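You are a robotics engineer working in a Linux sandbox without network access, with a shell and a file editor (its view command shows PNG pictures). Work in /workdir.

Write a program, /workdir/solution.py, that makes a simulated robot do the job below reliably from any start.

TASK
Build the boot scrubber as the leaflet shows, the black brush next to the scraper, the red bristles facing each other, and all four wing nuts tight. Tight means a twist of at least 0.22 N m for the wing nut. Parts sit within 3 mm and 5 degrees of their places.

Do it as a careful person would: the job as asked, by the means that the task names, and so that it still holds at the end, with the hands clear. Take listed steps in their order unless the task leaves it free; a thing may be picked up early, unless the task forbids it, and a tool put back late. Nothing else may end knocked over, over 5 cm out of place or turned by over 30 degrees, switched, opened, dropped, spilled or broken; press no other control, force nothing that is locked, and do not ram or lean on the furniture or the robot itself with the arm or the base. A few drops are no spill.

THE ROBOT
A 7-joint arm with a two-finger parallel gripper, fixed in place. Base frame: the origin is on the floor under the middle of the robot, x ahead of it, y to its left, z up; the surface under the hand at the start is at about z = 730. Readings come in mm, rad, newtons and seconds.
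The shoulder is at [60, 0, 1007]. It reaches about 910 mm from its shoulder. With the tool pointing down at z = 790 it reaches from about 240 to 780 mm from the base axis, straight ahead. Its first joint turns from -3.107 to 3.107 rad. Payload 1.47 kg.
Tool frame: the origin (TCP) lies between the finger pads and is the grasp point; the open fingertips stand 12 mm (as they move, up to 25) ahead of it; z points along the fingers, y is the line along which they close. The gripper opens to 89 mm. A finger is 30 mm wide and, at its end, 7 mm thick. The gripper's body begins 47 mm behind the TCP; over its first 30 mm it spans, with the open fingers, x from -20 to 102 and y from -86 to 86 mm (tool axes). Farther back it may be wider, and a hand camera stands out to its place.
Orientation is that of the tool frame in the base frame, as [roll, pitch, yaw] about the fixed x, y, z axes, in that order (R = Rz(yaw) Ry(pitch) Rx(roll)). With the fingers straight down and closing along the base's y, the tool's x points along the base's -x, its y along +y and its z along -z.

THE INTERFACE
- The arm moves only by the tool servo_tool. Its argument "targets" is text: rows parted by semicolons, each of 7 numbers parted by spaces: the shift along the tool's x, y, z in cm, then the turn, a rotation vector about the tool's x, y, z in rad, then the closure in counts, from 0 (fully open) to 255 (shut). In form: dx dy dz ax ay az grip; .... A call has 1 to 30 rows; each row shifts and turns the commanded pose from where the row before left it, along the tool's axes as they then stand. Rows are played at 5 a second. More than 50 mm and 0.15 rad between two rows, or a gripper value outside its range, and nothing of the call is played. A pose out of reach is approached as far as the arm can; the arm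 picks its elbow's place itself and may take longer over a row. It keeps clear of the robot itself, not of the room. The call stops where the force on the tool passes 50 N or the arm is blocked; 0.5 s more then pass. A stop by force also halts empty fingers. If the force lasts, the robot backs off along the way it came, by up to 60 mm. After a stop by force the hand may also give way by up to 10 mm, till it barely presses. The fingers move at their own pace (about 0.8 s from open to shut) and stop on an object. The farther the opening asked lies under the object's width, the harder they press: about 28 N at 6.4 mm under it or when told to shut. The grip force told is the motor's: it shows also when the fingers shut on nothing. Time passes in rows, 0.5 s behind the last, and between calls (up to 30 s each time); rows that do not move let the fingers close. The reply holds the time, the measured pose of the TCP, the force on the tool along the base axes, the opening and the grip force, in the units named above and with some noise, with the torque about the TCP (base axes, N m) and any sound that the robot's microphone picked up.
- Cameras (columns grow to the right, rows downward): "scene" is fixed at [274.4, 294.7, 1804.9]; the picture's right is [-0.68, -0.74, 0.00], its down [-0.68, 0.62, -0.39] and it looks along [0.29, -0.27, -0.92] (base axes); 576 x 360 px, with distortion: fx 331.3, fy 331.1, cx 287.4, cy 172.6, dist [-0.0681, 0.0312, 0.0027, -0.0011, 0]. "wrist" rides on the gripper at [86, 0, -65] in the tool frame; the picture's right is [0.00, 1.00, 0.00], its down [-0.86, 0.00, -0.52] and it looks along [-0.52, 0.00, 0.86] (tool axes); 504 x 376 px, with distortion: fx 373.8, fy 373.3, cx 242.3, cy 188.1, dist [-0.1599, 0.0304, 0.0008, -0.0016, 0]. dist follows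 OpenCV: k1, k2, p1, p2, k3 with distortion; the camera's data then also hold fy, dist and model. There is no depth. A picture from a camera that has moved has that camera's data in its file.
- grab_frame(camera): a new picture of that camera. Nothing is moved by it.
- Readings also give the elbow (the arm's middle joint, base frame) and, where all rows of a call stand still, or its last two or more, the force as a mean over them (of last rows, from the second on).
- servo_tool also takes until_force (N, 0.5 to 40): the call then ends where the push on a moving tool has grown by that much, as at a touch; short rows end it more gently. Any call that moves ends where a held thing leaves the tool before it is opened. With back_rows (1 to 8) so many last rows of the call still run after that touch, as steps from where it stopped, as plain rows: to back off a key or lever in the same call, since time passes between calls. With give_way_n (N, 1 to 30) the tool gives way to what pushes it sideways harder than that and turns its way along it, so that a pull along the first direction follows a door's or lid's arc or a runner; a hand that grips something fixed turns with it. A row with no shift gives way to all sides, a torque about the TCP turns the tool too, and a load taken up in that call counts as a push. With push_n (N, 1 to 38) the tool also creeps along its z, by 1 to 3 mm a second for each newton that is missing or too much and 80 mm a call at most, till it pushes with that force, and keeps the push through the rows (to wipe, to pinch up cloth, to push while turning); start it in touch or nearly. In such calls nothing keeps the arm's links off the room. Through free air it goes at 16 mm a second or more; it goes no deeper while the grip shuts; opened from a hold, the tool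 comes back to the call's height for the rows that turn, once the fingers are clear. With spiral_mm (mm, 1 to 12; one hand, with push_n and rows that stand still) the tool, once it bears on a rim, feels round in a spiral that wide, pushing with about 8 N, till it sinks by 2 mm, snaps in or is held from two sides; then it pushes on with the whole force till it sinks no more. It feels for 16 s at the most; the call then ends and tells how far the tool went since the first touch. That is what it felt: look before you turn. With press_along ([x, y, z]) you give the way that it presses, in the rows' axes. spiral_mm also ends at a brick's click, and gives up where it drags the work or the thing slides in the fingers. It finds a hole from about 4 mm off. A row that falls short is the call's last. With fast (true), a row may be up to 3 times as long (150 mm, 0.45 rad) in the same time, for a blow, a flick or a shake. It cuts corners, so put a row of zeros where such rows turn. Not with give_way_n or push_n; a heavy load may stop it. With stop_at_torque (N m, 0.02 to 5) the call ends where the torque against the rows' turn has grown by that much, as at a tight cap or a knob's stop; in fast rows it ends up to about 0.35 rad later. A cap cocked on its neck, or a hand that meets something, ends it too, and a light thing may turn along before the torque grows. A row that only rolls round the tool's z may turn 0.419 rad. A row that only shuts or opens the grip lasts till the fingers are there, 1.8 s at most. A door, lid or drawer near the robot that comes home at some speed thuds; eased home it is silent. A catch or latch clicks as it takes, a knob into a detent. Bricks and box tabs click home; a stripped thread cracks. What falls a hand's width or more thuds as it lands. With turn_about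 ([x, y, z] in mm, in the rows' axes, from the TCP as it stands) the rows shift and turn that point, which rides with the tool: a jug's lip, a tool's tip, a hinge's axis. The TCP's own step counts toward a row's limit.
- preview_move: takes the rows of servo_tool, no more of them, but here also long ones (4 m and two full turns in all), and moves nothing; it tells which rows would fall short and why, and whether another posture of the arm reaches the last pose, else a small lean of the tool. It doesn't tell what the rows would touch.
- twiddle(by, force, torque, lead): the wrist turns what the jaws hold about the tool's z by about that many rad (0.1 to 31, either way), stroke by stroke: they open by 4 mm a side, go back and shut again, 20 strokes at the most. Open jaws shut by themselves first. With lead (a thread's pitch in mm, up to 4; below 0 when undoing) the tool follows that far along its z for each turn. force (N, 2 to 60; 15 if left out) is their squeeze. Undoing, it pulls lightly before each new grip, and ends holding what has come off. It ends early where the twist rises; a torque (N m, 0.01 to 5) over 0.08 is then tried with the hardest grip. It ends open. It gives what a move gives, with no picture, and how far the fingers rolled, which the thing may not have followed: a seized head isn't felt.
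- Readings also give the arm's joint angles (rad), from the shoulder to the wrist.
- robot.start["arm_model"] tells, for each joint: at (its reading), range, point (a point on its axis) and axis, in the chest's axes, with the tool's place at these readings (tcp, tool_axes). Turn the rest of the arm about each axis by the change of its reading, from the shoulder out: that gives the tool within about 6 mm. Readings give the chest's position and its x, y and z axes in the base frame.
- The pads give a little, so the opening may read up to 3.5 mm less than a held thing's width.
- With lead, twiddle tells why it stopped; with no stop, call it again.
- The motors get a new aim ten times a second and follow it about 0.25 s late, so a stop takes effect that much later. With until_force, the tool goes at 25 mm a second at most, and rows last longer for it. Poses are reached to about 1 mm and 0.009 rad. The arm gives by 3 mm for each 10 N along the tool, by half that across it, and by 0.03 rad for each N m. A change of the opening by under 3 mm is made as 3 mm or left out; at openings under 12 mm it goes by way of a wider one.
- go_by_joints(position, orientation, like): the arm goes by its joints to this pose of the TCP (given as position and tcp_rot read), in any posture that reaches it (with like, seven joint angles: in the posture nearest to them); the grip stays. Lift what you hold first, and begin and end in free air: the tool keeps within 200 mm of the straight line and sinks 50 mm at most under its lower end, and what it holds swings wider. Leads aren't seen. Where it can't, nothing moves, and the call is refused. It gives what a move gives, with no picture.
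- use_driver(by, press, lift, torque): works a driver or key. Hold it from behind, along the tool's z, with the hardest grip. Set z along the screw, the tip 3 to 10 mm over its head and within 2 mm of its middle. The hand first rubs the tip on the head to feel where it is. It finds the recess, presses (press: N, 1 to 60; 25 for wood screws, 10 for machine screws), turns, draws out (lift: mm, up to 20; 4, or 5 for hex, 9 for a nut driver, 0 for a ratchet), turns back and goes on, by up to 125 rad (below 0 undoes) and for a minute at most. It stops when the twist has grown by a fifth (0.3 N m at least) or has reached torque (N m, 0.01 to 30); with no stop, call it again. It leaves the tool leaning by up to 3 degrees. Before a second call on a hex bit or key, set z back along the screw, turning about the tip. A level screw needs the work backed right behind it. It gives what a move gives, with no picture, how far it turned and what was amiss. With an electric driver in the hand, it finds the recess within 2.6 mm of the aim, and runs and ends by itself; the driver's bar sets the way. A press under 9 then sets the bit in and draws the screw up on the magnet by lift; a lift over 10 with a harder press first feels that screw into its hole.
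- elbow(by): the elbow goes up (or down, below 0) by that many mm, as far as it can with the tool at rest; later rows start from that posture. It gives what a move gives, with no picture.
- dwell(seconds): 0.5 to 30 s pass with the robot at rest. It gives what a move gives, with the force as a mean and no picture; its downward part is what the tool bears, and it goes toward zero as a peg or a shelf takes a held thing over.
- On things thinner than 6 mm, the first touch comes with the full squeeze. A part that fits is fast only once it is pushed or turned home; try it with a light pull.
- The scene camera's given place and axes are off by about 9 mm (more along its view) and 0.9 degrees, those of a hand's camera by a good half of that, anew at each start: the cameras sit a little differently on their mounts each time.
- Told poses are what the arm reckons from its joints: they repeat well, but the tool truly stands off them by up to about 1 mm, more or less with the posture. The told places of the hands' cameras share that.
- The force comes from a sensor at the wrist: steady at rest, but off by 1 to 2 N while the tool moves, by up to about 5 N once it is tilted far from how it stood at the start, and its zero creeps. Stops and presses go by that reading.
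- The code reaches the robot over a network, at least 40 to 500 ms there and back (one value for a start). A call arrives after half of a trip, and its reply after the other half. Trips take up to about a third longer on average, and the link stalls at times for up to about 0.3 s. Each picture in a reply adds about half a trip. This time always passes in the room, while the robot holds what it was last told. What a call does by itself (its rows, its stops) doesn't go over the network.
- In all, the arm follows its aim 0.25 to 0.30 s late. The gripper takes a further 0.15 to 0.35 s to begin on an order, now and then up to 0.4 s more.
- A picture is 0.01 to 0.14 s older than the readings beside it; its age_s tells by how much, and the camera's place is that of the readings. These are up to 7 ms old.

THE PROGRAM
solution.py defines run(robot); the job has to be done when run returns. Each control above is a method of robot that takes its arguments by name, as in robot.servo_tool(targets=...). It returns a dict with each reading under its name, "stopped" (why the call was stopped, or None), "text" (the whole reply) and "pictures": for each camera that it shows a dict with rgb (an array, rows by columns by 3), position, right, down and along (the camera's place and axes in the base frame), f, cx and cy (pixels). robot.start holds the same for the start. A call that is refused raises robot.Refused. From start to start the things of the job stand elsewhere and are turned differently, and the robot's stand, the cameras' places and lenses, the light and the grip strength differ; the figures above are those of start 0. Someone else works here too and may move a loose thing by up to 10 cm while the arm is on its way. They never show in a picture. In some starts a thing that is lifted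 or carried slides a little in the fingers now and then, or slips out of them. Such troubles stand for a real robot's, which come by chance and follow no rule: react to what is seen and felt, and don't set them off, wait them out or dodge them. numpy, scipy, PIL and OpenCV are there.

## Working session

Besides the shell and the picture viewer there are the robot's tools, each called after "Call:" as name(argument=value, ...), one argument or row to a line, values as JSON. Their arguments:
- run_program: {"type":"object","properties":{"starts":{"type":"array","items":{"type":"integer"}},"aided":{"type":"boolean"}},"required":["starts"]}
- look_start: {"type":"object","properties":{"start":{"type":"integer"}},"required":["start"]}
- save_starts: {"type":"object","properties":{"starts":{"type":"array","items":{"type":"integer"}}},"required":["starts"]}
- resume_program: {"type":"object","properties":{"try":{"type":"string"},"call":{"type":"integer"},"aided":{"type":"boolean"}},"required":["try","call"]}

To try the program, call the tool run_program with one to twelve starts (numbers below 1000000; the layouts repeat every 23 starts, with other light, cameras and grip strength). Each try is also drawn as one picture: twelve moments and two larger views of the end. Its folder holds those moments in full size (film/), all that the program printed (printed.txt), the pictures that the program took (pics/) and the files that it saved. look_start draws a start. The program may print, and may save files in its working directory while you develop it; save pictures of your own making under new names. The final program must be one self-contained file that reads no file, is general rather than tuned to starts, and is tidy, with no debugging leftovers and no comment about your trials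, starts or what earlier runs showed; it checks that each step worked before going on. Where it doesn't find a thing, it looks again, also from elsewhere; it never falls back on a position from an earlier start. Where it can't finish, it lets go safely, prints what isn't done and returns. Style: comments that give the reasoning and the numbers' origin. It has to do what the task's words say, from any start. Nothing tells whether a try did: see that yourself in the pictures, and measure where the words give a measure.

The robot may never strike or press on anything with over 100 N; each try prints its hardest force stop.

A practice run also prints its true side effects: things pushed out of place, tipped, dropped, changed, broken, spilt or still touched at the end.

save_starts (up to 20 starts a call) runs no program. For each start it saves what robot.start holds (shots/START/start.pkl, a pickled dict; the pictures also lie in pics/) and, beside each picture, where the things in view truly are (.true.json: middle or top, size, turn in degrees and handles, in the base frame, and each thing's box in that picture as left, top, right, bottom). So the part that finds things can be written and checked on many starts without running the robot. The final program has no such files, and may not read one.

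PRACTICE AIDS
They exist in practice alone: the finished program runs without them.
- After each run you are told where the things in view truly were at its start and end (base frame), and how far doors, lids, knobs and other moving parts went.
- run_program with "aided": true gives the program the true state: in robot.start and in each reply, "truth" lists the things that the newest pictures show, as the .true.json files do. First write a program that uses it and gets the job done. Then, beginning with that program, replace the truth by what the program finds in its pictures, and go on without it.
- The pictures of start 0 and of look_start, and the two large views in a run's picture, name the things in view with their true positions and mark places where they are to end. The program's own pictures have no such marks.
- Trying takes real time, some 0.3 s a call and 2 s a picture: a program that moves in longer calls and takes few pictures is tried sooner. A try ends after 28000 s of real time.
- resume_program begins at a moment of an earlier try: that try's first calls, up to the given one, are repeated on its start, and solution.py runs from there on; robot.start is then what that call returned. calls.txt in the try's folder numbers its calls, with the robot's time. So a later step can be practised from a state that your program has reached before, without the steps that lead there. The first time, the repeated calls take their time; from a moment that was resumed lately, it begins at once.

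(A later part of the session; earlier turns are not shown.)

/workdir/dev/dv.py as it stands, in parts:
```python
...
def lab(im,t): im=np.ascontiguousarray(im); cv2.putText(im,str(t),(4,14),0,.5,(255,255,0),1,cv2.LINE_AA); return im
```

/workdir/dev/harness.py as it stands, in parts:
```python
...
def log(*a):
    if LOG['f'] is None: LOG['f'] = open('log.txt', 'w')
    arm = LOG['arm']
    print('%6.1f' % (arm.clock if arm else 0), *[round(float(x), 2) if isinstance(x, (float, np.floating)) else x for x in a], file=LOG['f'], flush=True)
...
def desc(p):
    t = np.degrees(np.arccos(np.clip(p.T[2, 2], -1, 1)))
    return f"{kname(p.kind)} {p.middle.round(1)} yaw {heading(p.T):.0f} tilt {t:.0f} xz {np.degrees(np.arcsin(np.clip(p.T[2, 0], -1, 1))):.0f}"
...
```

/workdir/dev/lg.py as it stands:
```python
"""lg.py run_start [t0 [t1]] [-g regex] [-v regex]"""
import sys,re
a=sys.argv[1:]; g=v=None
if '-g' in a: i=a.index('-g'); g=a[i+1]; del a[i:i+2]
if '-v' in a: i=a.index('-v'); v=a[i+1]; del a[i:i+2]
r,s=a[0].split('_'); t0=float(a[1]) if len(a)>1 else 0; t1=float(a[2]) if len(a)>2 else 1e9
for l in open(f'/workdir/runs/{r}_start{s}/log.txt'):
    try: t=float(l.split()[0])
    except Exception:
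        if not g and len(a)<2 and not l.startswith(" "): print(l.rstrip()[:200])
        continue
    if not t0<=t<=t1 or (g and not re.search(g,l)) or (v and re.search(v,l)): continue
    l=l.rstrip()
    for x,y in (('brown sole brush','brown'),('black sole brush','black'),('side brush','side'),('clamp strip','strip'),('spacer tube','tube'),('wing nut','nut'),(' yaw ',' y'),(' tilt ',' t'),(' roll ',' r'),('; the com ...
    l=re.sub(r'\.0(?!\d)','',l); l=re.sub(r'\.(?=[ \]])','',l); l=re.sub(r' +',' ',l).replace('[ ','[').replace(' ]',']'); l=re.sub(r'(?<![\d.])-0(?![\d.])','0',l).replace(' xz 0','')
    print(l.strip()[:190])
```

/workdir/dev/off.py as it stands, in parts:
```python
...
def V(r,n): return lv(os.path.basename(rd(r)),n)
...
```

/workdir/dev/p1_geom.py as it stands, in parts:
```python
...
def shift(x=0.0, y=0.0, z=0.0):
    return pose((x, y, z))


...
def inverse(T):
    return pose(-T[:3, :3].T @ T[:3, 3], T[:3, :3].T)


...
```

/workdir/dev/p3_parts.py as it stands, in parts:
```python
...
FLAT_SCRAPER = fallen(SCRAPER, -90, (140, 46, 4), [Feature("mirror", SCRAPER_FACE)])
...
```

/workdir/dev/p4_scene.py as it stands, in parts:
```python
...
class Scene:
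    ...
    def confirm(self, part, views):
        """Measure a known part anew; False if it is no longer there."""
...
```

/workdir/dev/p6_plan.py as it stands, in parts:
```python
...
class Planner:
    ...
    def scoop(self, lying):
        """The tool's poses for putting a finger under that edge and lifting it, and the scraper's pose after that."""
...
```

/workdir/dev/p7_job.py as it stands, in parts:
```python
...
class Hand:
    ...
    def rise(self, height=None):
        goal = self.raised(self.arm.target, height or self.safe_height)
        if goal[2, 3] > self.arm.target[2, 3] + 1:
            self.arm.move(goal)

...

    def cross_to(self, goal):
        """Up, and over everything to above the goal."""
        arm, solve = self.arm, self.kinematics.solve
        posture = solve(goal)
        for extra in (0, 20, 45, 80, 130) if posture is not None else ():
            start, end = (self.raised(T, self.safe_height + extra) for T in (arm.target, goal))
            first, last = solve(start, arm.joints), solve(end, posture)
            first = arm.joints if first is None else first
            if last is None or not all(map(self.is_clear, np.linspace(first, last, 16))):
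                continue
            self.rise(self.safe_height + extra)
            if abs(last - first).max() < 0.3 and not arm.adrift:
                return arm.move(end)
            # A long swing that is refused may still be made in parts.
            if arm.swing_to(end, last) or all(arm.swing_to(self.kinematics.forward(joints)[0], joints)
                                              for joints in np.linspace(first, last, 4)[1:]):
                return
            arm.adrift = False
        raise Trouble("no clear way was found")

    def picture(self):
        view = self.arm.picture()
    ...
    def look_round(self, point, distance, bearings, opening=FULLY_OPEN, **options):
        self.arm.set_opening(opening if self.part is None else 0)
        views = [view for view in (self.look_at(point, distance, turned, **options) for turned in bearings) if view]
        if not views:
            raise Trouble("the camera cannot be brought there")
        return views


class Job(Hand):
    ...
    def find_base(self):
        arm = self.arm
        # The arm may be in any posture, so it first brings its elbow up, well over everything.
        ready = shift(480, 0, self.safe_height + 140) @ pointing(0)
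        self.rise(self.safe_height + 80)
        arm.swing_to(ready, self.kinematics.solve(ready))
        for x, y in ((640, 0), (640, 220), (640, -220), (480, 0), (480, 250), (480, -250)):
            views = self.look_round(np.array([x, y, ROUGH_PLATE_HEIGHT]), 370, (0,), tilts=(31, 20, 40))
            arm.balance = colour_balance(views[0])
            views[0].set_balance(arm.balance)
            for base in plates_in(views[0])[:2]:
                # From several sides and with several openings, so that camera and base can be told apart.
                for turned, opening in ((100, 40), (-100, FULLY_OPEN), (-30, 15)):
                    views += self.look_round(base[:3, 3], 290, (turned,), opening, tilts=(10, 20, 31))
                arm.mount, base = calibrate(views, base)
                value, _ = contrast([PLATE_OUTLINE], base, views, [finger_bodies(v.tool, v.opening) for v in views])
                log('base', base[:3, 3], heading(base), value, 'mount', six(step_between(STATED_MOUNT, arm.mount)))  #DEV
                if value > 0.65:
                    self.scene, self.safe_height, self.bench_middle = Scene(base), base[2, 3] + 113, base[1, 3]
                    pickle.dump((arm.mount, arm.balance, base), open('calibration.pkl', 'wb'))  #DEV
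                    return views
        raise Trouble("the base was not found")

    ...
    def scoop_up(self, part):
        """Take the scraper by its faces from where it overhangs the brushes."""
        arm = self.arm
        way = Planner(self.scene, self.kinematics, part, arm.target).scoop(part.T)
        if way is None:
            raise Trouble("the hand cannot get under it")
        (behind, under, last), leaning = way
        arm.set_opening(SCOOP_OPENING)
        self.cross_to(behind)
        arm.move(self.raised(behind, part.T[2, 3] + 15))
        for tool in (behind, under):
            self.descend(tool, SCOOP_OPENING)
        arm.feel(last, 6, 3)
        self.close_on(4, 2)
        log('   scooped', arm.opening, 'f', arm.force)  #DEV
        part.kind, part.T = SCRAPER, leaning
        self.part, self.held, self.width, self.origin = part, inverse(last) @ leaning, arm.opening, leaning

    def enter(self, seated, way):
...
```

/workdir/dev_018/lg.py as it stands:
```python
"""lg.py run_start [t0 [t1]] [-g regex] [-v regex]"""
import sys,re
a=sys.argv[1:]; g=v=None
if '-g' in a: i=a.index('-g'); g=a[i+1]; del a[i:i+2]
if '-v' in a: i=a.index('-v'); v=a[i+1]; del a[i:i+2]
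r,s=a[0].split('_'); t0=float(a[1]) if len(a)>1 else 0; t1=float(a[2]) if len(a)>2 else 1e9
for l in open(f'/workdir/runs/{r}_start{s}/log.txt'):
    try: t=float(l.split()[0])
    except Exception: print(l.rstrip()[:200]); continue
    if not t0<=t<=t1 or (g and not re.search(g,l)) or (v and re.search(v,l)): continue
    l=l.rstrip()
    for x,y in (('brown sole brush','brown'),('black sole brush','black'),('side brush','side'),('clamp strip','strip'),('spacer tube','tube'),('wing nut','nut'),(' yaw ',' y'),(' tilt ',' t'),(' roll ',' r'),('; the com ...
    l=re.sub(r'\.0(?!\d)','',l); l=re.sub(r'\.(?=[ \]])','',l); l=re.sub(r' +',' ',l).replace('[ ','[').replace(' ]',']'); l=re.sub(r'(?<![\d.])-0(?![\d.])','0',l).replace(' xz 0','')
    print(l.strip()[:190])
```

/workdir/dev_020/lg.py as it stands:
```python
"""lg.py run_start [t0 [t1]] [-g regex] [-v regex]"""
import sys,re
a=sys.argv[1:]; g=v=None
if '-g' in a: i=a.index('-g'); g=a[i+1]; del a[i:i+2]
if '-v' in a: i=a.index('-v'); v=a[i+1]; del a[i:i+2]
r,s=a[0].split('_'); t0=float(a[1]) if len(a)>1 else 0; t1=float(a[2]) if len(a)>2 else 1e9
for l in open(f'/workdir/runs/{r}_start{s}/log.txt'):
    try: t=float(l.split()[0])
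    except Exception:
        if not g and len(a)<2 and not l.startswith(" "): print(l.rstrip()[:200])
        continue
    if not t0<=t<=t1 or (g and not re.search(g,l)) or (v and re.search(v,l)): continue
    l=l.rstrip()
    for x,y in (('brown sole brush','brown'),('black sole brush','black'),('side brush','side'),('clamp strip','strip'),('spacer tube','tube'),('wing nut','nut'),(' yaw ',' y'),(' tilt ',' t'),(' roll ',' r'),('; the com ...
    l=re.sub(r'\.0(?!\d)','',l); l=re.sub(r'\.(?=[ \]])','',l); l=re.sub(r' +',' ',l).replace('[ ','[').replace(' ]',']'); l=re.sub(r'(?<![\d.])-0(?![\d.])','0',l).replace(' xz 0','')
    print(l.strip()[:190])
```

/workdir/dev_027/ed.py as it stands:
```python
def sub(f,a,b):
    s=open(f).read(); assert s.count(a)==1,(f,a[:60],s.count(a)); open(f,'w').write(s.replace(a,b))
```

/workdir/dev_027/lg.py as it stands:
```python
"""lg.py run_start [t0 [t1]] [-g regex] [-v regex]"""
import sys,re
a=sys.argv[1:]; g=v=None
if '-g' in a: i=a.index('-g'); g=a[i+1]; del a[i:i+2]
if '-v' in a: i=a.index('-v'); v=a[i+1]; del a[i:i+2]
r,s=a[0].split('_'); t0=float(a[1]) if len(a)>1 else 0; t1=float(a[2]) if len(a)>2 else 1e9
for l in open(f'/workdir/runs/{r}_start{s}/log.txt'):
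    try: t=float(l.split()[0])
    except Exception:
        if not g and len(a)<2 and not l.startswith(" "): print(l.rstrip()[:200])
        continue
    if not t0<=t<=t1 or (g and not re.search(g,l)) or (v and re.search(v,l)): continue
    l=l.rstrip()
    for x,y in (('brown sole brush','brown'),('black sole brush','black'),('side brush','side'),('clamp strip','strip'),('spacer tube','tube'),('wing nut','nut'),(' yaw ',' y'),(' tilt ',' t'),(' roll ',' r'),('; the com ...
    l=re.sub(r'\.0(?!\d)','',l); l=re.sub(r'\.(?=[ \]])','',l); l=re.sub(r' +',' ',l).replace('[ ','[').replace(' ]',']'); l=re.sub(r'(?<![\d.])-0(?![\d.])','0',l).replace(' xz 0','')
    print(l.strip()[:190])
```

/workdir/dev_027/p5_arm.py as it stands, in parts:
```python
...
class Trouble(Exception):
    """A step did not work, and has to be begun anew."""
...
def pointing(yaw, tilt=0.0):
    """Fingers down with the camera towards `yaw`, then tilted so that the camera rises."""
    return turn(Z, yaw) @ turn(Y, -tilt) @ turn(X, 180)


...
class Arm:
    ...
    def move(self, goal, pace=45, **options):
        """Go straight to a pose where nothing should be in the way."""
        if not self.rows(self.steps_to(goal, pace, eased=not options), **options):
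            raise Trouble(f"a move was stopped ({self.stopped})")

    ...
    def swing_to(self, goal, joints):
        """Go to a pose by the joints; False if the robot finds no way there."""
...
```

```bash
cd /workdir/dev; awk '$2>409 && $2<433' ../runs/029_start161/trace.txt | cut -c1-260 | head -30; cat off.py | head -90; cat x4.py
```

```text
195 412.5 go_by_joints  {} [420.9, 9.8, 1062.5] f [-0.2, 0.3, -0.9] t [0.02, -0.03, 0.0] w 40.0 25.9 q [0.76, -0.42, 0.04, 2.82, -1.6, 1.65, -2.27]  []
196 416.6 servo_tool 16 {} [421.6, 9.0, 825.0] f [0.2, 0.6, -0.8] t [0.03, -0.02, -0.06] w 40.0 26.3 q [0.76, 0.58, 0.03, 2.6, -1.54, 1.68, -1.5]  []
197 418.1 servo_tool 1 {} [421.6, 9.1, 825.1] f [0.6, 0.4, -0.1] t [0.0, -0.01, -0.04] w 52.4 0.1 q [0.76, 0.58, 0.03, 2.6, -1.54, 1.68, -1.5]  []
198 419.2 servo_tool 1 {'fast': True} [355.9, -53.6, 822.5] f [-0.5, 0.3, -0.7] t [-0.08, -0.07, 0.0] w 52.4 0.1 q [0.76, 0.57, 0.04, 2.81, -1.52, 1.67, -1.29]  []
199 420.9 servo_tool 4 {} [355.5, -53.7, 932.4] f [0.4, 0.4, -0.1] t [-0.02, -0.02, -0.08] w 52.4 0.1 q [0.76, -0.13, 0.07, 3.06, -1.53, 1.66, -1.74]  []
200 425.9 servo_tool 5 {} [356.0, -53.7, 1062.8] f [0.2, 0.3, -0.2] t [-0.03, -0.04, -0.04] w 75.2 0.1 q [0.77, -0.96, 0.04, 3.14, -1.59, 1.63, -2.49]  []
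201 429.5 go_by_joints  {} [670.0, 233.8, 1015.6] f [-0.1, -0.1, 0.0] t [0.01, -0.01, 0.01] w 75.2 0.2 q [0.35, 0.73, 0.04, 0.86, -0.02, 1.56, -2.76]  []
202 432.0 servo_tool 8 {} [698.0, 244.6, 814.5] f [-0.1, 0.2, -0.1] t [-0.04, -0.02, 0.01] w 75.2 0.0 q [0.36, 0.93, 0.02, 1.09, -0.02, 1.13, -2.76]  []
from dv import *
import time,sys,os
def log(*a): print(*[round(float(x),2) if isinstance(x,(float,np.floating)) else x for x in a])
def six(step): return np.r_[step[:3], np.degrees(step[3:])].round(1)
def attitude(T): return 'yaw %.0f tilt %.0f roll %.0f' % (heading(T), np.degrees(np.arcsin(T[2, 0])), np.degrees(np.arcsin(T[2, 1])))
LOG={}
def note(*a): pass
def true_of(p, view):
    L = [t for t in (getattr(view,'truth',None) or []) if p.kind.name in t['name']]
    if not L: return ''
    t = min(L, key=lambda t: np.linalg.norm(t['centre'] - p.middle))
    return f"| true {t['centre']} yaw {t['yaw']} tilt {t['tilt']}"
def rd(r): a,b=r.split('_'); return f'/workdir/runs/{a}_start{b}'
def calls(r): return sorted(int(os.path.basename(f)[1:-4]) for f in glob.glob(rd(r)+'/s[0-9]*.pkl'))
def job_at(r,call):
    call=max(c for c in calls(r) if c<=call)
    S=pickle.load(open(f'{rd(r)}/s{call:03d}.pkl','rb'))
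    class R: start=dict(S['start'],**S['last'])
    job=Job(R); job.arm.__dict__.update(S['arm']); job.scene=Scene(S['base']); job.scene.board=S.get('board',S['base']); job.safe_height=S['safe']; job.bench_middle=job.scene.board[1,3]; job.n=S['n']
    for d in S['parts']:
        p=Part(None,None); p.__dict__.update(d); p.kind=next(k for k in KINDS if kname(k)==d['kind']); job.scene.parts.append(p)
    return job
def job_for_view(r,n):
    return job_at(r,max([c for c in calls(r) if pickle.load(open(f"{rd(r)}/s{c:03d}.pkl","rb"))["n"]<n] or calls(r)[:1]))
def V(r,n): return lv(os.path.basename(rd(r)),n)
import dv as _dv
for _k in ('log','six','attitude','LOG','note','true_of'): setattr(_dv,_k,globals()[_k])
def zoom(v,parts,z=3,r=60,mat=None,c=None):
    im=draw(v,parts,z) if mat is None else np.dstack([np.uint8(cv2.resize(v.score[mat],None,fx=z,fy=z).clip(0,2)*127)]*3)
    c=(v.project(parts[0].middle if c is None else c)*z).astype(int); R=int(r*z)
    im=cv2.copyMakeBorder(im,R,R,R,R,cv2.BORDER_CONSTANT); c=c.clip(0,v.size*z)
    return lab(im[c[1]:c[1]+2*R,c[0]:c[0]+2*R],getattr(v,'n',''))
class TimeUp(BaseException): pass
def topple(self, kind, roll, where, yaw):
    """Deliberately lay a part on another face, at a place in the board's frame."""
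    arm, scene = self.arm, self.scene
    if not scene.loose(kind): self.search_for(kind)
    part = min(scene.loose(kind), key=lambda p: (p.kind is p.kind.proper, np.linalg.norm(p.middle[:2]))); part.tries = 1
    if part.kind is not kind: return True
    seats = self.empty(kind, dict(STEPS)[kind])
    plan = self.close_in(part, seats); self.take(part, plan.grasp); self.rise()
    planner = Planner(scene, self.kinematics, part, arm.target)
    spot = carry(scene.board, (*where, 0)); spot[2] = scene.ground(spot)
    steep = abs(roll) > 40
    out = np.r_[90 if kind is not SIDE else 130, 0, 0, 0, 0, 0] if steep else np.r_[0, 0, -48, 0, 0, 0]
    def ways():
        for top in (60, 75, 90):
            for dy in sorted(range(-180, 180, 10), key=abs):
                for sg in (1, -1) if kind is not SIDE else (1,):
                    goal = turn(Z, yaw + dy) @ turn(X, sg * roll); c = carry(goal, part.kind.corners)
                    goal = pose(spot - (*carry(goal, part.kind.middle)[:2], c[:, 2].min())) @ goal
                    tool = goal @ inverse(self.held)
                    up = max(3, *(4 - planner.others.hand_room(T, self.width + 12) for T in (tool, nudged(tool, out))))
                    tool = shift(z=up) @ tool
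                    if up < top and planner.reachable(tool) and planner.reachable(nudged(tool, out)): yield up, tool
    for up, tool in itertools.islice(ways(), 12):
        try: self.cross_to(tool); break
        except Trouble as e:
            if self.arm.opening < 1.5 or 'left' in str(e): raise
    else: raise Trouble('no topple')
    log('TOPPLE', desc(part), roll, 'up', up, attitude(tool))
    arm.move(tool, 25)
    part.T = tool @ self.held; self.part = None
    arm.grip(self.width + 12)
    arm.rows([out], **({'fast': True} if steep else {})); self.rise(); scene.forget(part)
    views = self.look_round(part.middle, 300, (0,))
    t = true_of(part, views[0]); log('   pictures', [v.n for v in views], t)
    self.take_in(views)
    return not t or float(t.split('tilt')[1]) > 60
def guarded(self, f):
    try: return f()
    except (Trouble, GiveUp, ValueError) as e:
        log('TEST TROUBLE', e); self.recover()
_take = Arm.take
def _t(self, reply):
    _take(self, reply)
    if self.clock > LOG.get('limit', 1e9): LOG['limit'] = 1e9; raise TimeUp()
Arm.take = _t
def _s(self):
    self.persist(lambda: self.scene, lambda: self.survey(self.find_base()), 3, "the base was not found")
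    rng = np.random.default_rng(int(abs(self.scene.base[:3, 3].sum() * 1000)) % 100000)
    def lim(s): LOG['limit'] = self.arm.clock + s
    def over(kind, where):
        for _ in range(3):
            lim(150)
            if guarded(self, lambda: topple(self, kind, rng.uniform(84, 96), where, rng.uniform(-180, 180))): return
    self.attempt(*STEPS[0])
    for kind, seats in STEPS[:2]:
        over(kind, [(-30, -290), (-260, -40)][int(rng.random() < 0.3)]); lim(250)
        guarded(self, lambda: self.carry_out(kind, seats))
    lim(100); guarded(self, lambda: topple(self, SCRAPER, 35, (0, -280), rng.uniform(-180, 180)))
    lim(250); guarded(self, lambda: self.carry_out(*STEPS[2]))
    lim(120)
    def strip():
        part = min(self.scene.loose(STRIP), key=lambda p: p.middle[1])
        for k in range(2):
            part.tries = 1; plan = self.close_in(part, self.empty(*STEPS[5])); self.take(part, plan.grasp); self.lay_aside()
    guarded(self, strip)
    over(SIDE, (0, -290)); lim(200)
    for _ in range(3):
        fallen = [p for p in self.scene.loose(SIDE) if p.kind is not SIDE]
        if not fallen: break
        part = fallen[0]; part.tries = 1
        def right():
            plan = self.close_in(part, self.empty(*STEPS[4])); self.take(part, plan.grasp); self.put_down(plan.goal)
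            self.take_in(self.look_round(part.middle, 300, (0,)))
        guarded(self, right)
def _b(self):
    try: _s(self)
    except TimeUp: log('TIME UP')
    LOG['limit'] = 1e9
Job.build = _b
```

```bash
cd /workdir/dev; python3 lg.py 029_171 395 520 | cut -c1-190 | head -70; echo; python3 lg.py 029_163 -g 'scoop|in hand|lowered|pressed|scraper' | cut -c1-190 | tail -22
```

```text
395.4 TOPPLE scraper [557.7 -360.7 764.8] y89 t0 35 up 3 y-17 t0 r35
405.5 pictures [45] | [671 -337 743] y-17 t90
405.5 found scraper/270 [671.1 -338.7 743.3] y-17 t0 0.99 | [671 -337 743] y-17 t90
405.5 fetch scraper/270 [671.1 -338.7 743.3] y-17 t0 call 208
411 ways up 0.96 [np.float64(0.24) 0.96]
411 seen 46 scraper/270 [671.1 -337.9 742.3] y-17 t0 [0.96 0.96] | [671 -337 743] y-17 t90
411 plan stage y-17 t0 r0 w 44 62 cost 0 grounded -> [650.2 -13.4 786.3] y-1 t0 r0
418.7 astray [0.4 -0.2 3.1] [-0.3 1.3 4.8] 1 {} False
418.7 grip 43.9 off [0.5 0.1 -0.8] f [-0.3 1.3 4.8]
422.2 in hand 47 [-0.9 -0.2 -0.1] [268 0.72] w 43.9 scraper/270 [649.5 -12.3 862.8] y-1 t0 | [649 -11 863] y-1 t90
427.9 put down dz -0.88 True
442.2 astray [0.6 -3.7 2.4] [0.6 -0.7 2.4] 1 {} False
442.2 scooped 3.9 f [0.6 -0.7 2.4]
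446.4 in hand 48 [0 10.3 0] [132 0.78] w 3.9 scraper [570 -59.8 920.1] y-91 t0 | [569 -63 925] y-91 t2
452 touch at -2.28 f [0.1 0.2 -1.4] t [-3 1 0]
454.1 firmer -7.78 f [1 1.5 2.8]
456.1 lowered [0.3 0.5 8.7] drop -10.34 f [-0.2 1 2] stopped
462.8 pressed 0 18.74 f [-0.4 0.7 1.5]
462.8 TROUBLE it does not sit in its place
475.6 base checked 0.8 [0.1 -0.1 0 0 0 0]
475.6 fetch scraper [570.7 -58.9 780.7] y-91 t0 call 249
479 ways up 0.56 [0.57 np.float64(0.08)]
479 seen 52 scraper [572.5 -47.9 771.9] y-90 t0 [0.57 0.57] | [570 -64 788] y-91 t13
482.3 plan final y-90 t0 r0 w 4 22 cost 0 -> [570.6 -59.4 748.5] y-91 t0 r0
486 grip 3.9 off [0 1.2 0] f [-2.1 0.2 0.8]
488.6 in hand 53 DOUBT [0 0 0] [132 0.44 0.64] w 3.9 scraper [570.1 -59.3 885.1] y-91 t0 | [569 -75 901] y-91 t14
496.9 lowered [0 0.2 2.3] drop 0 f [0.4 0.4 -0.1]
502.3 astray [4.2 0.1 2.2] [0.2 0.7 1.7] 12 {'until_force': 10} True
502.3 pressed 0 17.88 f [0.2 0.7 1.7]
502.3 TROUBLE it does not sit in its place
503.6 astray [4.4 0.2 2.8] [-0.2 0.6 2.6] 1 {} False
504.7 astray [3.1 -0.3 1.6] [0.3 0.2 0.3] 2 {} False
514.9 base checked 0.77 [0.2 -0.2 0 0 0 0]
514.9 fetch scraper [570.5 -59.2 774.3] y-91 t0 call 274

90 in hand 15 [0.6 0.1 0] [68 0.99] w 40 brown [404.3 -198.5 879.6] y149 t0 | [403 -199 880] y-31 t0
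198.7 in hand 24 [0.7 0.1 0] [68 0.73] w 40 brown [747.7 42.6 898.8] y-90 t0 | [747 42 902] y-90 t1
204.5 lowered [-0.1 -0.9 3.4] drop 2.89 f [-0.1 0.2 -0.5]
211.3 pressed 0 0.97 f [-0.4 0.1 0.9]
243.8 found scraper [551.3 -265 764.4] y88 t0 0.92 | [547 -266 766] y-92 t8
268.2 in hand 30 [0.3 0 0.1] [292 0.65] w 38.8 black/98 [389.1 -238.4 946] y-40 t52 | [387 -239 945] y-40 t42
307.2 in hand 34 DOUBT [0 0 0] [68 0.5 0.59] w 40 black [623.9 42.8 880] y-90 t0 | [623 42 880] y90 t0
323.6 in hand 38 DOUBT [0 0 0] [68 0.45 0.52] w 40 black [610 36.2 880.3] y-92 t0 | [609 35 880] y88 t0
330.1 lowered [0.3 0.1 4.9] drop 4.43 f [-0.2 0.7 0.4] stopped
336.6 pressed 0 0.94 f [-0.5 -0.3 1]
342.9 seen 39 scraper [551 -264.7 764.5] y87 t0 [0.81 0.81] | [547 -266 766] y-92 t8
353.7 TOPPLE scraper [551 -264.7 764.5] y87 t0 35 up 3 y173 t0 r-35
365.6 found scraper/270 [673.9 -234.5 742.9] y-5 t0 0.99 | [673 -234 743] y-5 t90
365.6 fetch scraper/270 [673.9 -234.5 742.9] y-5 t0 call 189
370.8 seen 41 scraper/270 [673.4 -234.1 742.2] y-5 t0 [0.83 0.83] | [673 -234 743] y-5 t90
382.3 in hand 42 [-0.7 0.1 -0.1] [270 0.65] w 44 scraper/270 [642.8 81 862.5] y-2 t0 | [642 82 863] y-2 t90
403.7 scooped 4.1 f [0.2 -3.6 3]
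409.7 in hand 43 [0 0.1 -0.1] [132 0.71] w 4.1 scraper [562.7 38.2 929.3] y88 t0 | [562 39 924] y88 t1
417.6 lowered [0.2 -1.1 6.5] drop -0.05 f [-5.8 -3.8 7.7]
425.2 pressed 0 1.2 f [-0.1 -0.4 0.9]
439.7 in hand 45 [0 0.3 -0.2] [210 0.78] w 28 strip [700.3 -137.3 865.8] y-2 t0 | [679 -138 867] y-92 t0
459.5 in hand 47 [0 0.3 -0.2] [206 0.79] w 28 strip [700.5 -137.2 865.8] y-2 t0 | [680 -137 867] y-92 t0
```

```bash
cd /workdir/dev; python3 lg.py 029_166 430 620 | cut -c1-190 | head -70; grep -n "def log_hand" -A14 harness.py
```

```text
437 astray [0.6 0.3 3.1] [1.9 -0.1 3.1] 1 {} False
437 grip 44 off [0.7 0 -0.8] f [1.9 -0.1 3.1]
440.4 in hand 93 [-0.8 0 -0.3] [254 0.75] w 44 scraper/270 [646.2 -16.1 862.8] y-1 t0 | [646 -13 863] y-2 t90
445.6 put down dz -0.65 True
459.8 astray [0.2 3.5 2] [0.4 5.7 0.9] 1 {} False
459.8 TROUBLE the fingers closed to 6.8 mm
461.3 astray [0.1 3.8 1.9] [-0.2 0.2 -1.8] 1 {} False
462.7 fetch scraper/270 [646.3 -16.2 787.4] y-2 t0 call 296
467.6 ways up 0.88 [0.02 0.54]
467.6 seen 94 scraper/270 [646.6 -33.2 787.8] y-1 t0 [0.88 0.88] | [646 -30 788] y-1 t90
472.3 ways up 0.85 [0.02 np.float64(0.56)]
472.3 seen 95 scraper/270 [646.6 -33.2 787.8] y-1 t0 [0.85 0.82] | [646 -30 788] y-1 t90
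472.3 plan stage y-1 t0 r0 w 44 62 cost 0 grounded -> [646.5 -16.2 786.1] y-2 t0 r0
481.4 astray [0.9 1 3.6] [2.3 1.1 4.3] 1 {} False
481.4 grip 44 off [0.8 -1 -1.6] f [2.3 1.1 4.3]
483.5 in hand 96 [-0.4 0.1 -0.3] [254 0.75] w 44 scraper/270 [646 -17.1 862.7] y-1 t0 | [646 -14 863] y-1 t90
488.7 put down dz -0.53 True
502.8 astray [0.3 4.2 1.9] [0.4 5.7 0.9] 1 {} False
502.8 TROUBLE the fingers closed to 7.6 mm
505.2 astray [0.4 3.3 2.1] [-0.1 -0.3 -1.9] 1 {} False
506.6 fetch scraper/270 [646.6 -16.8 787.5] y-1 t0 call 324
511.4 ways up 0.86 [0.02 0.52]
511.4 seen 97 scraper/270 [646.9 -31.9 787.2] y-3 t0 [0.86 0.86] | [647 -29 788] y-3 t90
516.1 ways up 0.83 [0.01 0.47]
516.1 seen 98 scraper/270 [646.8 -32 787.2] y-3 t0 [0.83 0.79] | [647 -29 788] y-3 t90
516.1 plan stage y-3 t0 r0 w 44 62 cost 7.2 grounded -> [646.5 -16.2 786.1] y-2 t0 r0
525 astray [1.2 2 3] [-0.2 1.5 4.4] 1 {} False
525 grip 44 off [1.1 -2.1 -1] f [-0.2 1.5 4.4]
527.1 in hand 99 [-0.7 0.1 -0.1] [212 0.71] w 44 scraper/270 [645.9 -15.9 863.1] y-2 t0 | [647 -13 864] y-2 t90
532.2 put down dz -0.46 True
545.7 scooped 4 f [0.4 -1.4 1.5]
549.8 in hand 100 [0.1 10.3 0] [132 0.82] w 4 scraper [565.8 -61.1 919] y-91 t0 | [565 -62 925] y-91 t0
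557.5 lowered [0.7 1.5 8.4] drop -10.27 f [0.4 0.2 1] stopped
562.5 pressed 0 19 f [0.4 0.6 1.5]
562.5 TROUBLE it does not sit in its place
574.7 base checked 0.7 [0.4 -0.2 0 0.1 0 0]
574.7 fetch scraper [567.1 -59.7 780] y-92 t1 call 369
578.5 ways up 0.82 [0.82 np.float64(0.04)]
578.5 seen 104 scraper [566.2 -49.6 771.7] y-92 t0 [0.82 0.82] | [566 -63 788] y-92 t13
581.3 plan final y-92 t0 r0 w 4 22 cost 0 -> [566.2 -61 748.1] y-92 t0 r0
584.9 grip 4 off [-0.4 -0.3 0] f [1.2 -0.5 0.2]
587.4 in hand 105 DOUBT [0 0 0] [132 0.4 0.46] w 4 scraper [565.7 -61.2 884.6] y-92 t0 | [565 -75 901] y-92 t14
595.1 lowered [0.3 0.4 1.9] drop 0 f [0.5 0.8 -0.9]
598.9 astray [0.6 0.6 2.6] [0.6 -0.1 4.4] 2 {} False
600.5 astray [5.1 0.4 2.3] [0.9 0 1.2] 11 {'until_force': 10} True
600.5 pressed 0 17.45 f [0.9 0 1.2]
600.5 TROUBLE it does not sit in its place
601.8 astray [5 0.3 2] [0.8 -0.5 0.2] 1 {} False
602.7 astray [3.4 1.3 2] [0.9 -0.1 0] 2 {} False
612.7 base checked 0.76 [0.3 0.1 0 0 0 0.1]
612.7 fetch scraper [566.5 -60.6 773.5] y-92 t0 call 394
57:def log_hand(job, view, held):
58-    H = job.held if held is None else held; p = Part(job.part.kind, view.tool @ H); note(view, [p], True)
59-    d = six(np.r_[(H - job.held)[:3, 3], vector_of(H[:3, :3] @ job.held[:3, :3].T)])
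60-    log('   in hand', view.n, 'DOUBT' * (held is None), d[[0, 2, 4]], np.array(getattr(view, 'rating', ())).round(2).tolist(), 'w', job.arm.opening, desc(p), true_of(p, view))
```

```bash
cd /workdir/dev; for r in ../runs/0{18,19,20,25,27}_start*; do n=$(basename $r | sed 's/_start/_/'); python3 lg.py $n | awk -v n=$n '/fetch /{on=($0 ~ /fetch scraper/)} on && /touch at|firmer|spiral|pushed to|TROUBLE|too high|DOUBT/{print n, $0}' | cut -c1-150; done
```

```text
018_7 196.8 in hand 23 DOUBT [0 0 0] [0.47 130 0.53] w 4 scraper [575.6 41.9 885.6] y90 t0 | [575 40 887] y-90 t0
019_63 237.8 TROUBLE a move was stopped (row 5: the held thing left the tool)
019_63 263.8 touch at -3.38 f [1.3 0.2 -2.4] t [-7 3 -5]
019_63 265.6 firmer -8.08 f [2.5 -1.2 -1.3]
020_70 191.7 TROUBLE a move was stopped (row 5: the held thing left the tool)
020_74 184.3 touch at -2.82 f [0.1 -0.1 -1.4] t [-1 3 1]
020_74 186.4 firmer -9.52 f [0 0.2 -1.7]
025_106 369.8 TROUBLE the hand cannot get at it
025_106 369.8 TROUBLE the camera cannot be brought there
025_106 369.8 TROUBLE the camera cannot be brought there
025_106 369.8 TROUBLE the camera cannot be brought there
025_106 369.8 TROUBLE the camera cannot be brought there
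025_106 369.8 TROUBLE the camera cannot be brought there
025_106 369.8 TROUBLE the camera cannot be brought there
025_106 369.8 TROUBLE the camera cannot be brought there
025_106 369.8 TROUBLE the camera cannot be brought there
025_106 369.8 TROUBLE the camera cannot be brought there
025_106 369.8 TROUBLE the camera cannot be brought there
025_106 369.8 TROUBLE the camera cannot be brought there
025_113 205.1 touch at -3.06 f [0.2 -0.3 -1.7] t [6 3 -1]
025_113 207.1 firmer -8.96 f [0.6 -1.4 -1.9]
027_122 203.9 in hand 26 DOUBT [0 0 0] [130 0.48 0.52] w 3.8 scraper [576.5 41.8 885.5] y90 t0 | [576 40 886] y-90 t0
```

```bash
cd /workdir/dev; cat > t3.py <<'E'
from off import *
ims=[]
for r,n in (('029_171',48),('029_163',43),('029_166',100),('029_166',104)):
    v=V(r,n); ims.append(lab(cv2.resize(np.uint8(v.raw),None,fx=1.2,fy=1.2),f'{r} {n}'))
from PIL import Image
Image.fromarray(np.vstack([np.hstack(ims[:2]),np.hstack(ims[2:])])).save('/workdir/pics/t.png')
E
python3 t3.py
```

```text
(no output)
```

View /workdir/pics/t.png

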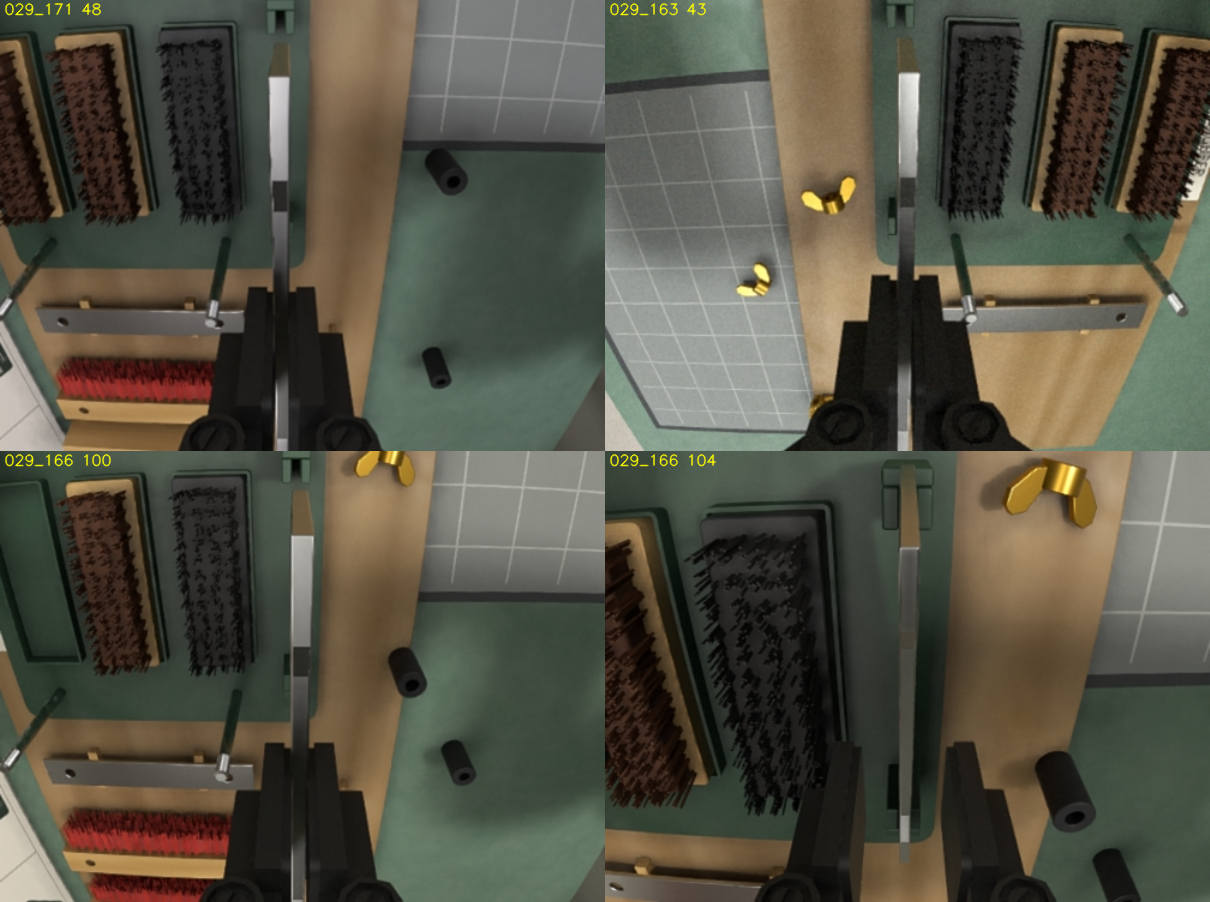

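```bash
cd /workdir/dev; cat > e1.py <<'E'
from ed import sub
sub('p7_job.py', '''    def cross_to(self, goal):
        """Up, and over everything to above the goal."""
        arm, solve = self.arm, self.kinematics.solve
        posture = solve(goal)
        for extra in (0, 20, 45, 80, 130) if posture is not None else ():
            start, end''', '''    def get_ready(self):
        """From any posture, bring the elbow up and the hand well over everything."""
        ready = shift(480, 0, self.safe_height + 140) @ pointing(0)
        self.rise(self.safe_height + 80)
        self.arm.swing_to(ready, self.kinematics.solve(ready))

    def cross_to(self, goal):
        """Up, and over everything to above the goal."""
        posture = self.kinematics.solve(goal)
        if posture is None:
            raise Trouble("the place is out of reach")
        if not self.swing_over(goal, posture):
            self.get_ready()
            if not self.swing_over(goal, posture):
                raise Trouble("no clear way was found")

    def swing_over(self, goal, posture):
        """Take the lowest way that is clear all along; False if there is none."""
        arm, solve = self.arm, self.kinematics.solve
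        for extra in (0, 20, 45, 80, 130):
            start, end''')
sub('p7_job.py', '''                return arm.move(end)
''', '''                arm.move(end)
                return True
''')
sub('p7_job.py', '''                return
            arm.adrift = False
        raise Trouble("no clear way was found")
''', '''                return True
            arm.adrift = False
        return False
''')
sub('p7_job.py', '''        # The arm may be in any posture, so it first brings its elbow up, well over everything.
        ready = shift(480, 0, self.safe_height + 140) @ pointing(0)
        self.rise(self.safe_height + 80)
        arm.swing_to(ready, self.kinematics.solve(ready))
''', '''        self.get_ready()
''')
sub('p7_job.py', '''        arm = self.arm
        way = Planner(self.scene, self.kinematics, part, arm.target).scoop(part.T)
''', '''        arm = self.arm
        self.scene.confirm(part, self.look_round(part.middle, 245, (0,)))
        log('   lies', desc(part), part.value)  #DEV
        way = part.kind is FLAT_SCRAPER and Planner(self.scene, self.kinematics, part, arm.target).scoop(part.T)
''')
sub('p7_job.py', '''        if way is None:
            raise Trouble("the hand cannot get under it")''', '''        if not way:
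            raise Trouble("the hand cannot get under it")''')
sub('p7_job.py', '''        self.part, self.held, self.width, self.origin = part, inverse(last) @ leaning, arm.opening, leaning
''', '''        held = shift(z=6) @ inverse(last) @ leaning    # it slides down the finger by about so much as that lifts it
        self.part, self.held, self.width, self.origin = part, held, arm.opening, leaning
''')
E
python3 e1.py; cat build.py; cat harness.py
```

```text
"""build.py final | dev [RUN CALL] [FILE]"""
import sys,glob,re,base64
mode=sys.argv[1]; a=sys.argv[2:]
src='\n\n'.join(open(f).read().strip('\n')+'\n' for f in sorted(glob.glob('/workdir/dev/p[0-9]_*.py')))
if mode=='final':
    src='\n'.join(l for l in src.split('\n') if not l.rstrip().endswith('#DEV'))
else:
    src+=open('/workdir/dev/harness.py').read()
    if len(a)>=2:
        r,s=a[0].split('_'); src+="import base64\nSTATE = pickle.loads(base64.b64decode(%r))\n"%base64.b64encode(open(f'/workdir/runs/{r}_start{s}/s{int(a[1]):03d}.pkl','rb').read()); a=a[2:]
    if a: src+='\n'+open(a[0]).read()
compile(src,'solution','exec')
open('/workdir/solution.py','w').write(src); print(len(src.split('\n')),'lines')

# ---- development harness ----
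import pickle, time, traceback
np.set_printoptions(precision=1, suppress=True, linewidth=200)
LOG = {'n': 0, 'f': None, 'arm': None, 't0': time.time()}
def log(*a):
    if LOG['f'] is None: LOG['f'] = open('log.txt', 'w')
    arm = LOG['arm']
    print('%6.1f' % (arm.clock if arm else 0), *[round(float(x), 2) if isinstance(x, (float, np.floating)) else x for x in a], file=LOG['f'], flush=True)
def keep(view):
    LOG['n'] += 1; view.n = LOG['n']
    pickle.dump(dict(picture=LOG['pic'], opening=view.opening, mount=view.mount, balance=LOG['arm'].balance if LOG['arm'] else np.ones(3), truth=LOG['truth']), open('v%03d.pkl' % LOG['n'], 'wb'))
    view.truth = LOG['truth']
def note(view, parts, held=False):
    pickle.dump([(kname(p.kind), p.T, held) for p in parts], open('n%03d.pkl' % view.n, 'wb'))
def kname(k): return k.name + ('' if k is k.proper else '/%.0f' % (np.degrees(np.arctan2(k.proper_pose[2, 1], k.proper_pose[2, 2])) % 360))
def desc(p):
    t = np.degrees(np.arccos(np.clip(p.T[2, 2], -1, 1)))
    return f"{kname(p.kind)} {p.middle.round(1)} yaw {heading(p.T):.0f} tilt {t:.0f} xz {np.degrees(np.arcsin(np.clip(p.T[2, 0], -1, 1))):.0f}"
def true_of(p, view):
    L = [t for t in (view.truth or []) if p.kind.name in t['name']]
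    if not L: return ''
    t = min(L, key=lambda t: np.linalg.norm(t['centre'] - p.middle))
    return f"| true {t['centre']} yaw {t['yaw']} tilt {t['tilt']}"
def six(step): return np.r_[step[:3], np.degrees(step[3:])].round(1)
class Spy:
    def __init__(s, robot):
        s.robot = robot; s.start = robot.start; s.Refused = robot.Refused; s.n = 0
        if STATE:
            s.n = STATE['call']; LOG['call'] = s.n
        LOG['start'] = {k: v for k, v in s.start.items() if k not in ('pictures', 'truth')}; LOG['last'] = LOG['start']
    def __getattr__(s, name):
        def call(**k):
            r = getattr(s.robot, name)(**k)
            s.n += 1; LOG['call'] = s.n
            if name == 'grab_frame': LOG['pic'] = r['pictures'][k['camera']]; LOG['truth'] = r.get('truth')
            else:
                LOG['last'] = {a: r[a] for a in ('position', 'tcp_rot', 'joint angles', 'grip_width', 'wrist_force', 'wrist_torque', 'gripper_force', 'stopped', 'clock')}
                extra = [l for l in r['text'].split('\n') if l.split(':')[0] in ('sound', 'heard', 'the tool went since the first touch') or 'thud' in l or 'crack' in l]
                with open('trace.txt', 'a') as f:
                    print(s.n, r['clock'], name, k['targets'].count(';') + 1 if 'targets' in k else '', {a: b for a, b in k.items() if a not in ('targets', 'like', 'position', 'orientation')}, r['position'], 'f', r['wrist_force'], 't', r['wrist_torque'], 'w', r['grip_width'], r['gripper_force'], 'q', np.round(r['joint angles'], 2).tolist(), (r['stopped'] or '')[:70], extra, file=f)
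                if extra and 'touch' not in extra[0]: log('SOUND', extra)
            return r
        return call
def attitude(T): return 'yaw %.0f tilt %.0f roll %.0f' % (heading(T), np.degrees(np.arcsin(T[2, 0])), np.degrees(np.arcsin(T[2, 1])))
STATE = None
def checkpoint(job):
    a, S = job.arm, job.scene
    pickle.dump(dict(call=LOG['call'], n=LOG['n'], start=LOG['start'], last=LOG['last'], base=S.base, board=S.board, safe=job.safe_height,
                     parts=[dict(p.__dict__, kind=kname(p.kind)) for p in S.parts], arm={k: getattr(a, k) for k in ('mount', 'balance', 'offsets', 'closure', 'aim')}), open('s%03d.pkl' % LOG['call'], 'wb'))
def restore(job):
    if not STATE: return
    job.arm.__dict__.update(STATE['arm']); job.scene = Scene(STATE['base']); job.scene.board = STATE.get('board', STATE['base']); job.safe_height = STATE['safe']; job.bench_middle = job.scene.board[1, 3]; LOG['n'] = STATE['n']
    for d in STATE['parts']:
        p = Part(None, None); p.__dict__.update(d); p.kind = next(k for k in KINDS if kname(k) == d['kind']); job.scene.parts.append(p)
    pickle.dump((job.arm.mount, job.arm.balance, job.scene.base), open('calibration.pkl', 'wb'))
def log_hand(job, view, held):
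    H = job.held if held is None else held; p = Part(job.part.kind, view.tool @ H); note(view, [p], True)
    d = six(np.r_[(H - job.held)[:3, 3], vector_of(H[:3, :3] @ job.held[:3, :3].T)])
    log('   in hand', view.n, 'DOUBT' * (held is None), d[[0, 2, 4]], np.array(getattr(view, 'rating', ())).round(2).tolist(), 'w', job.arm.opening, desc(p), true_of(p, view))
```

```bash
cd /workdir/dev; python3 build.py dev; python3 -c "import ast;ast.parse(open('/workdir/solution.py').read())"; python3 -m pyflakes /workdir/solution.py 2>&1 | head
```

```text
2245 lines
python3.13: No module named pyflakes
```

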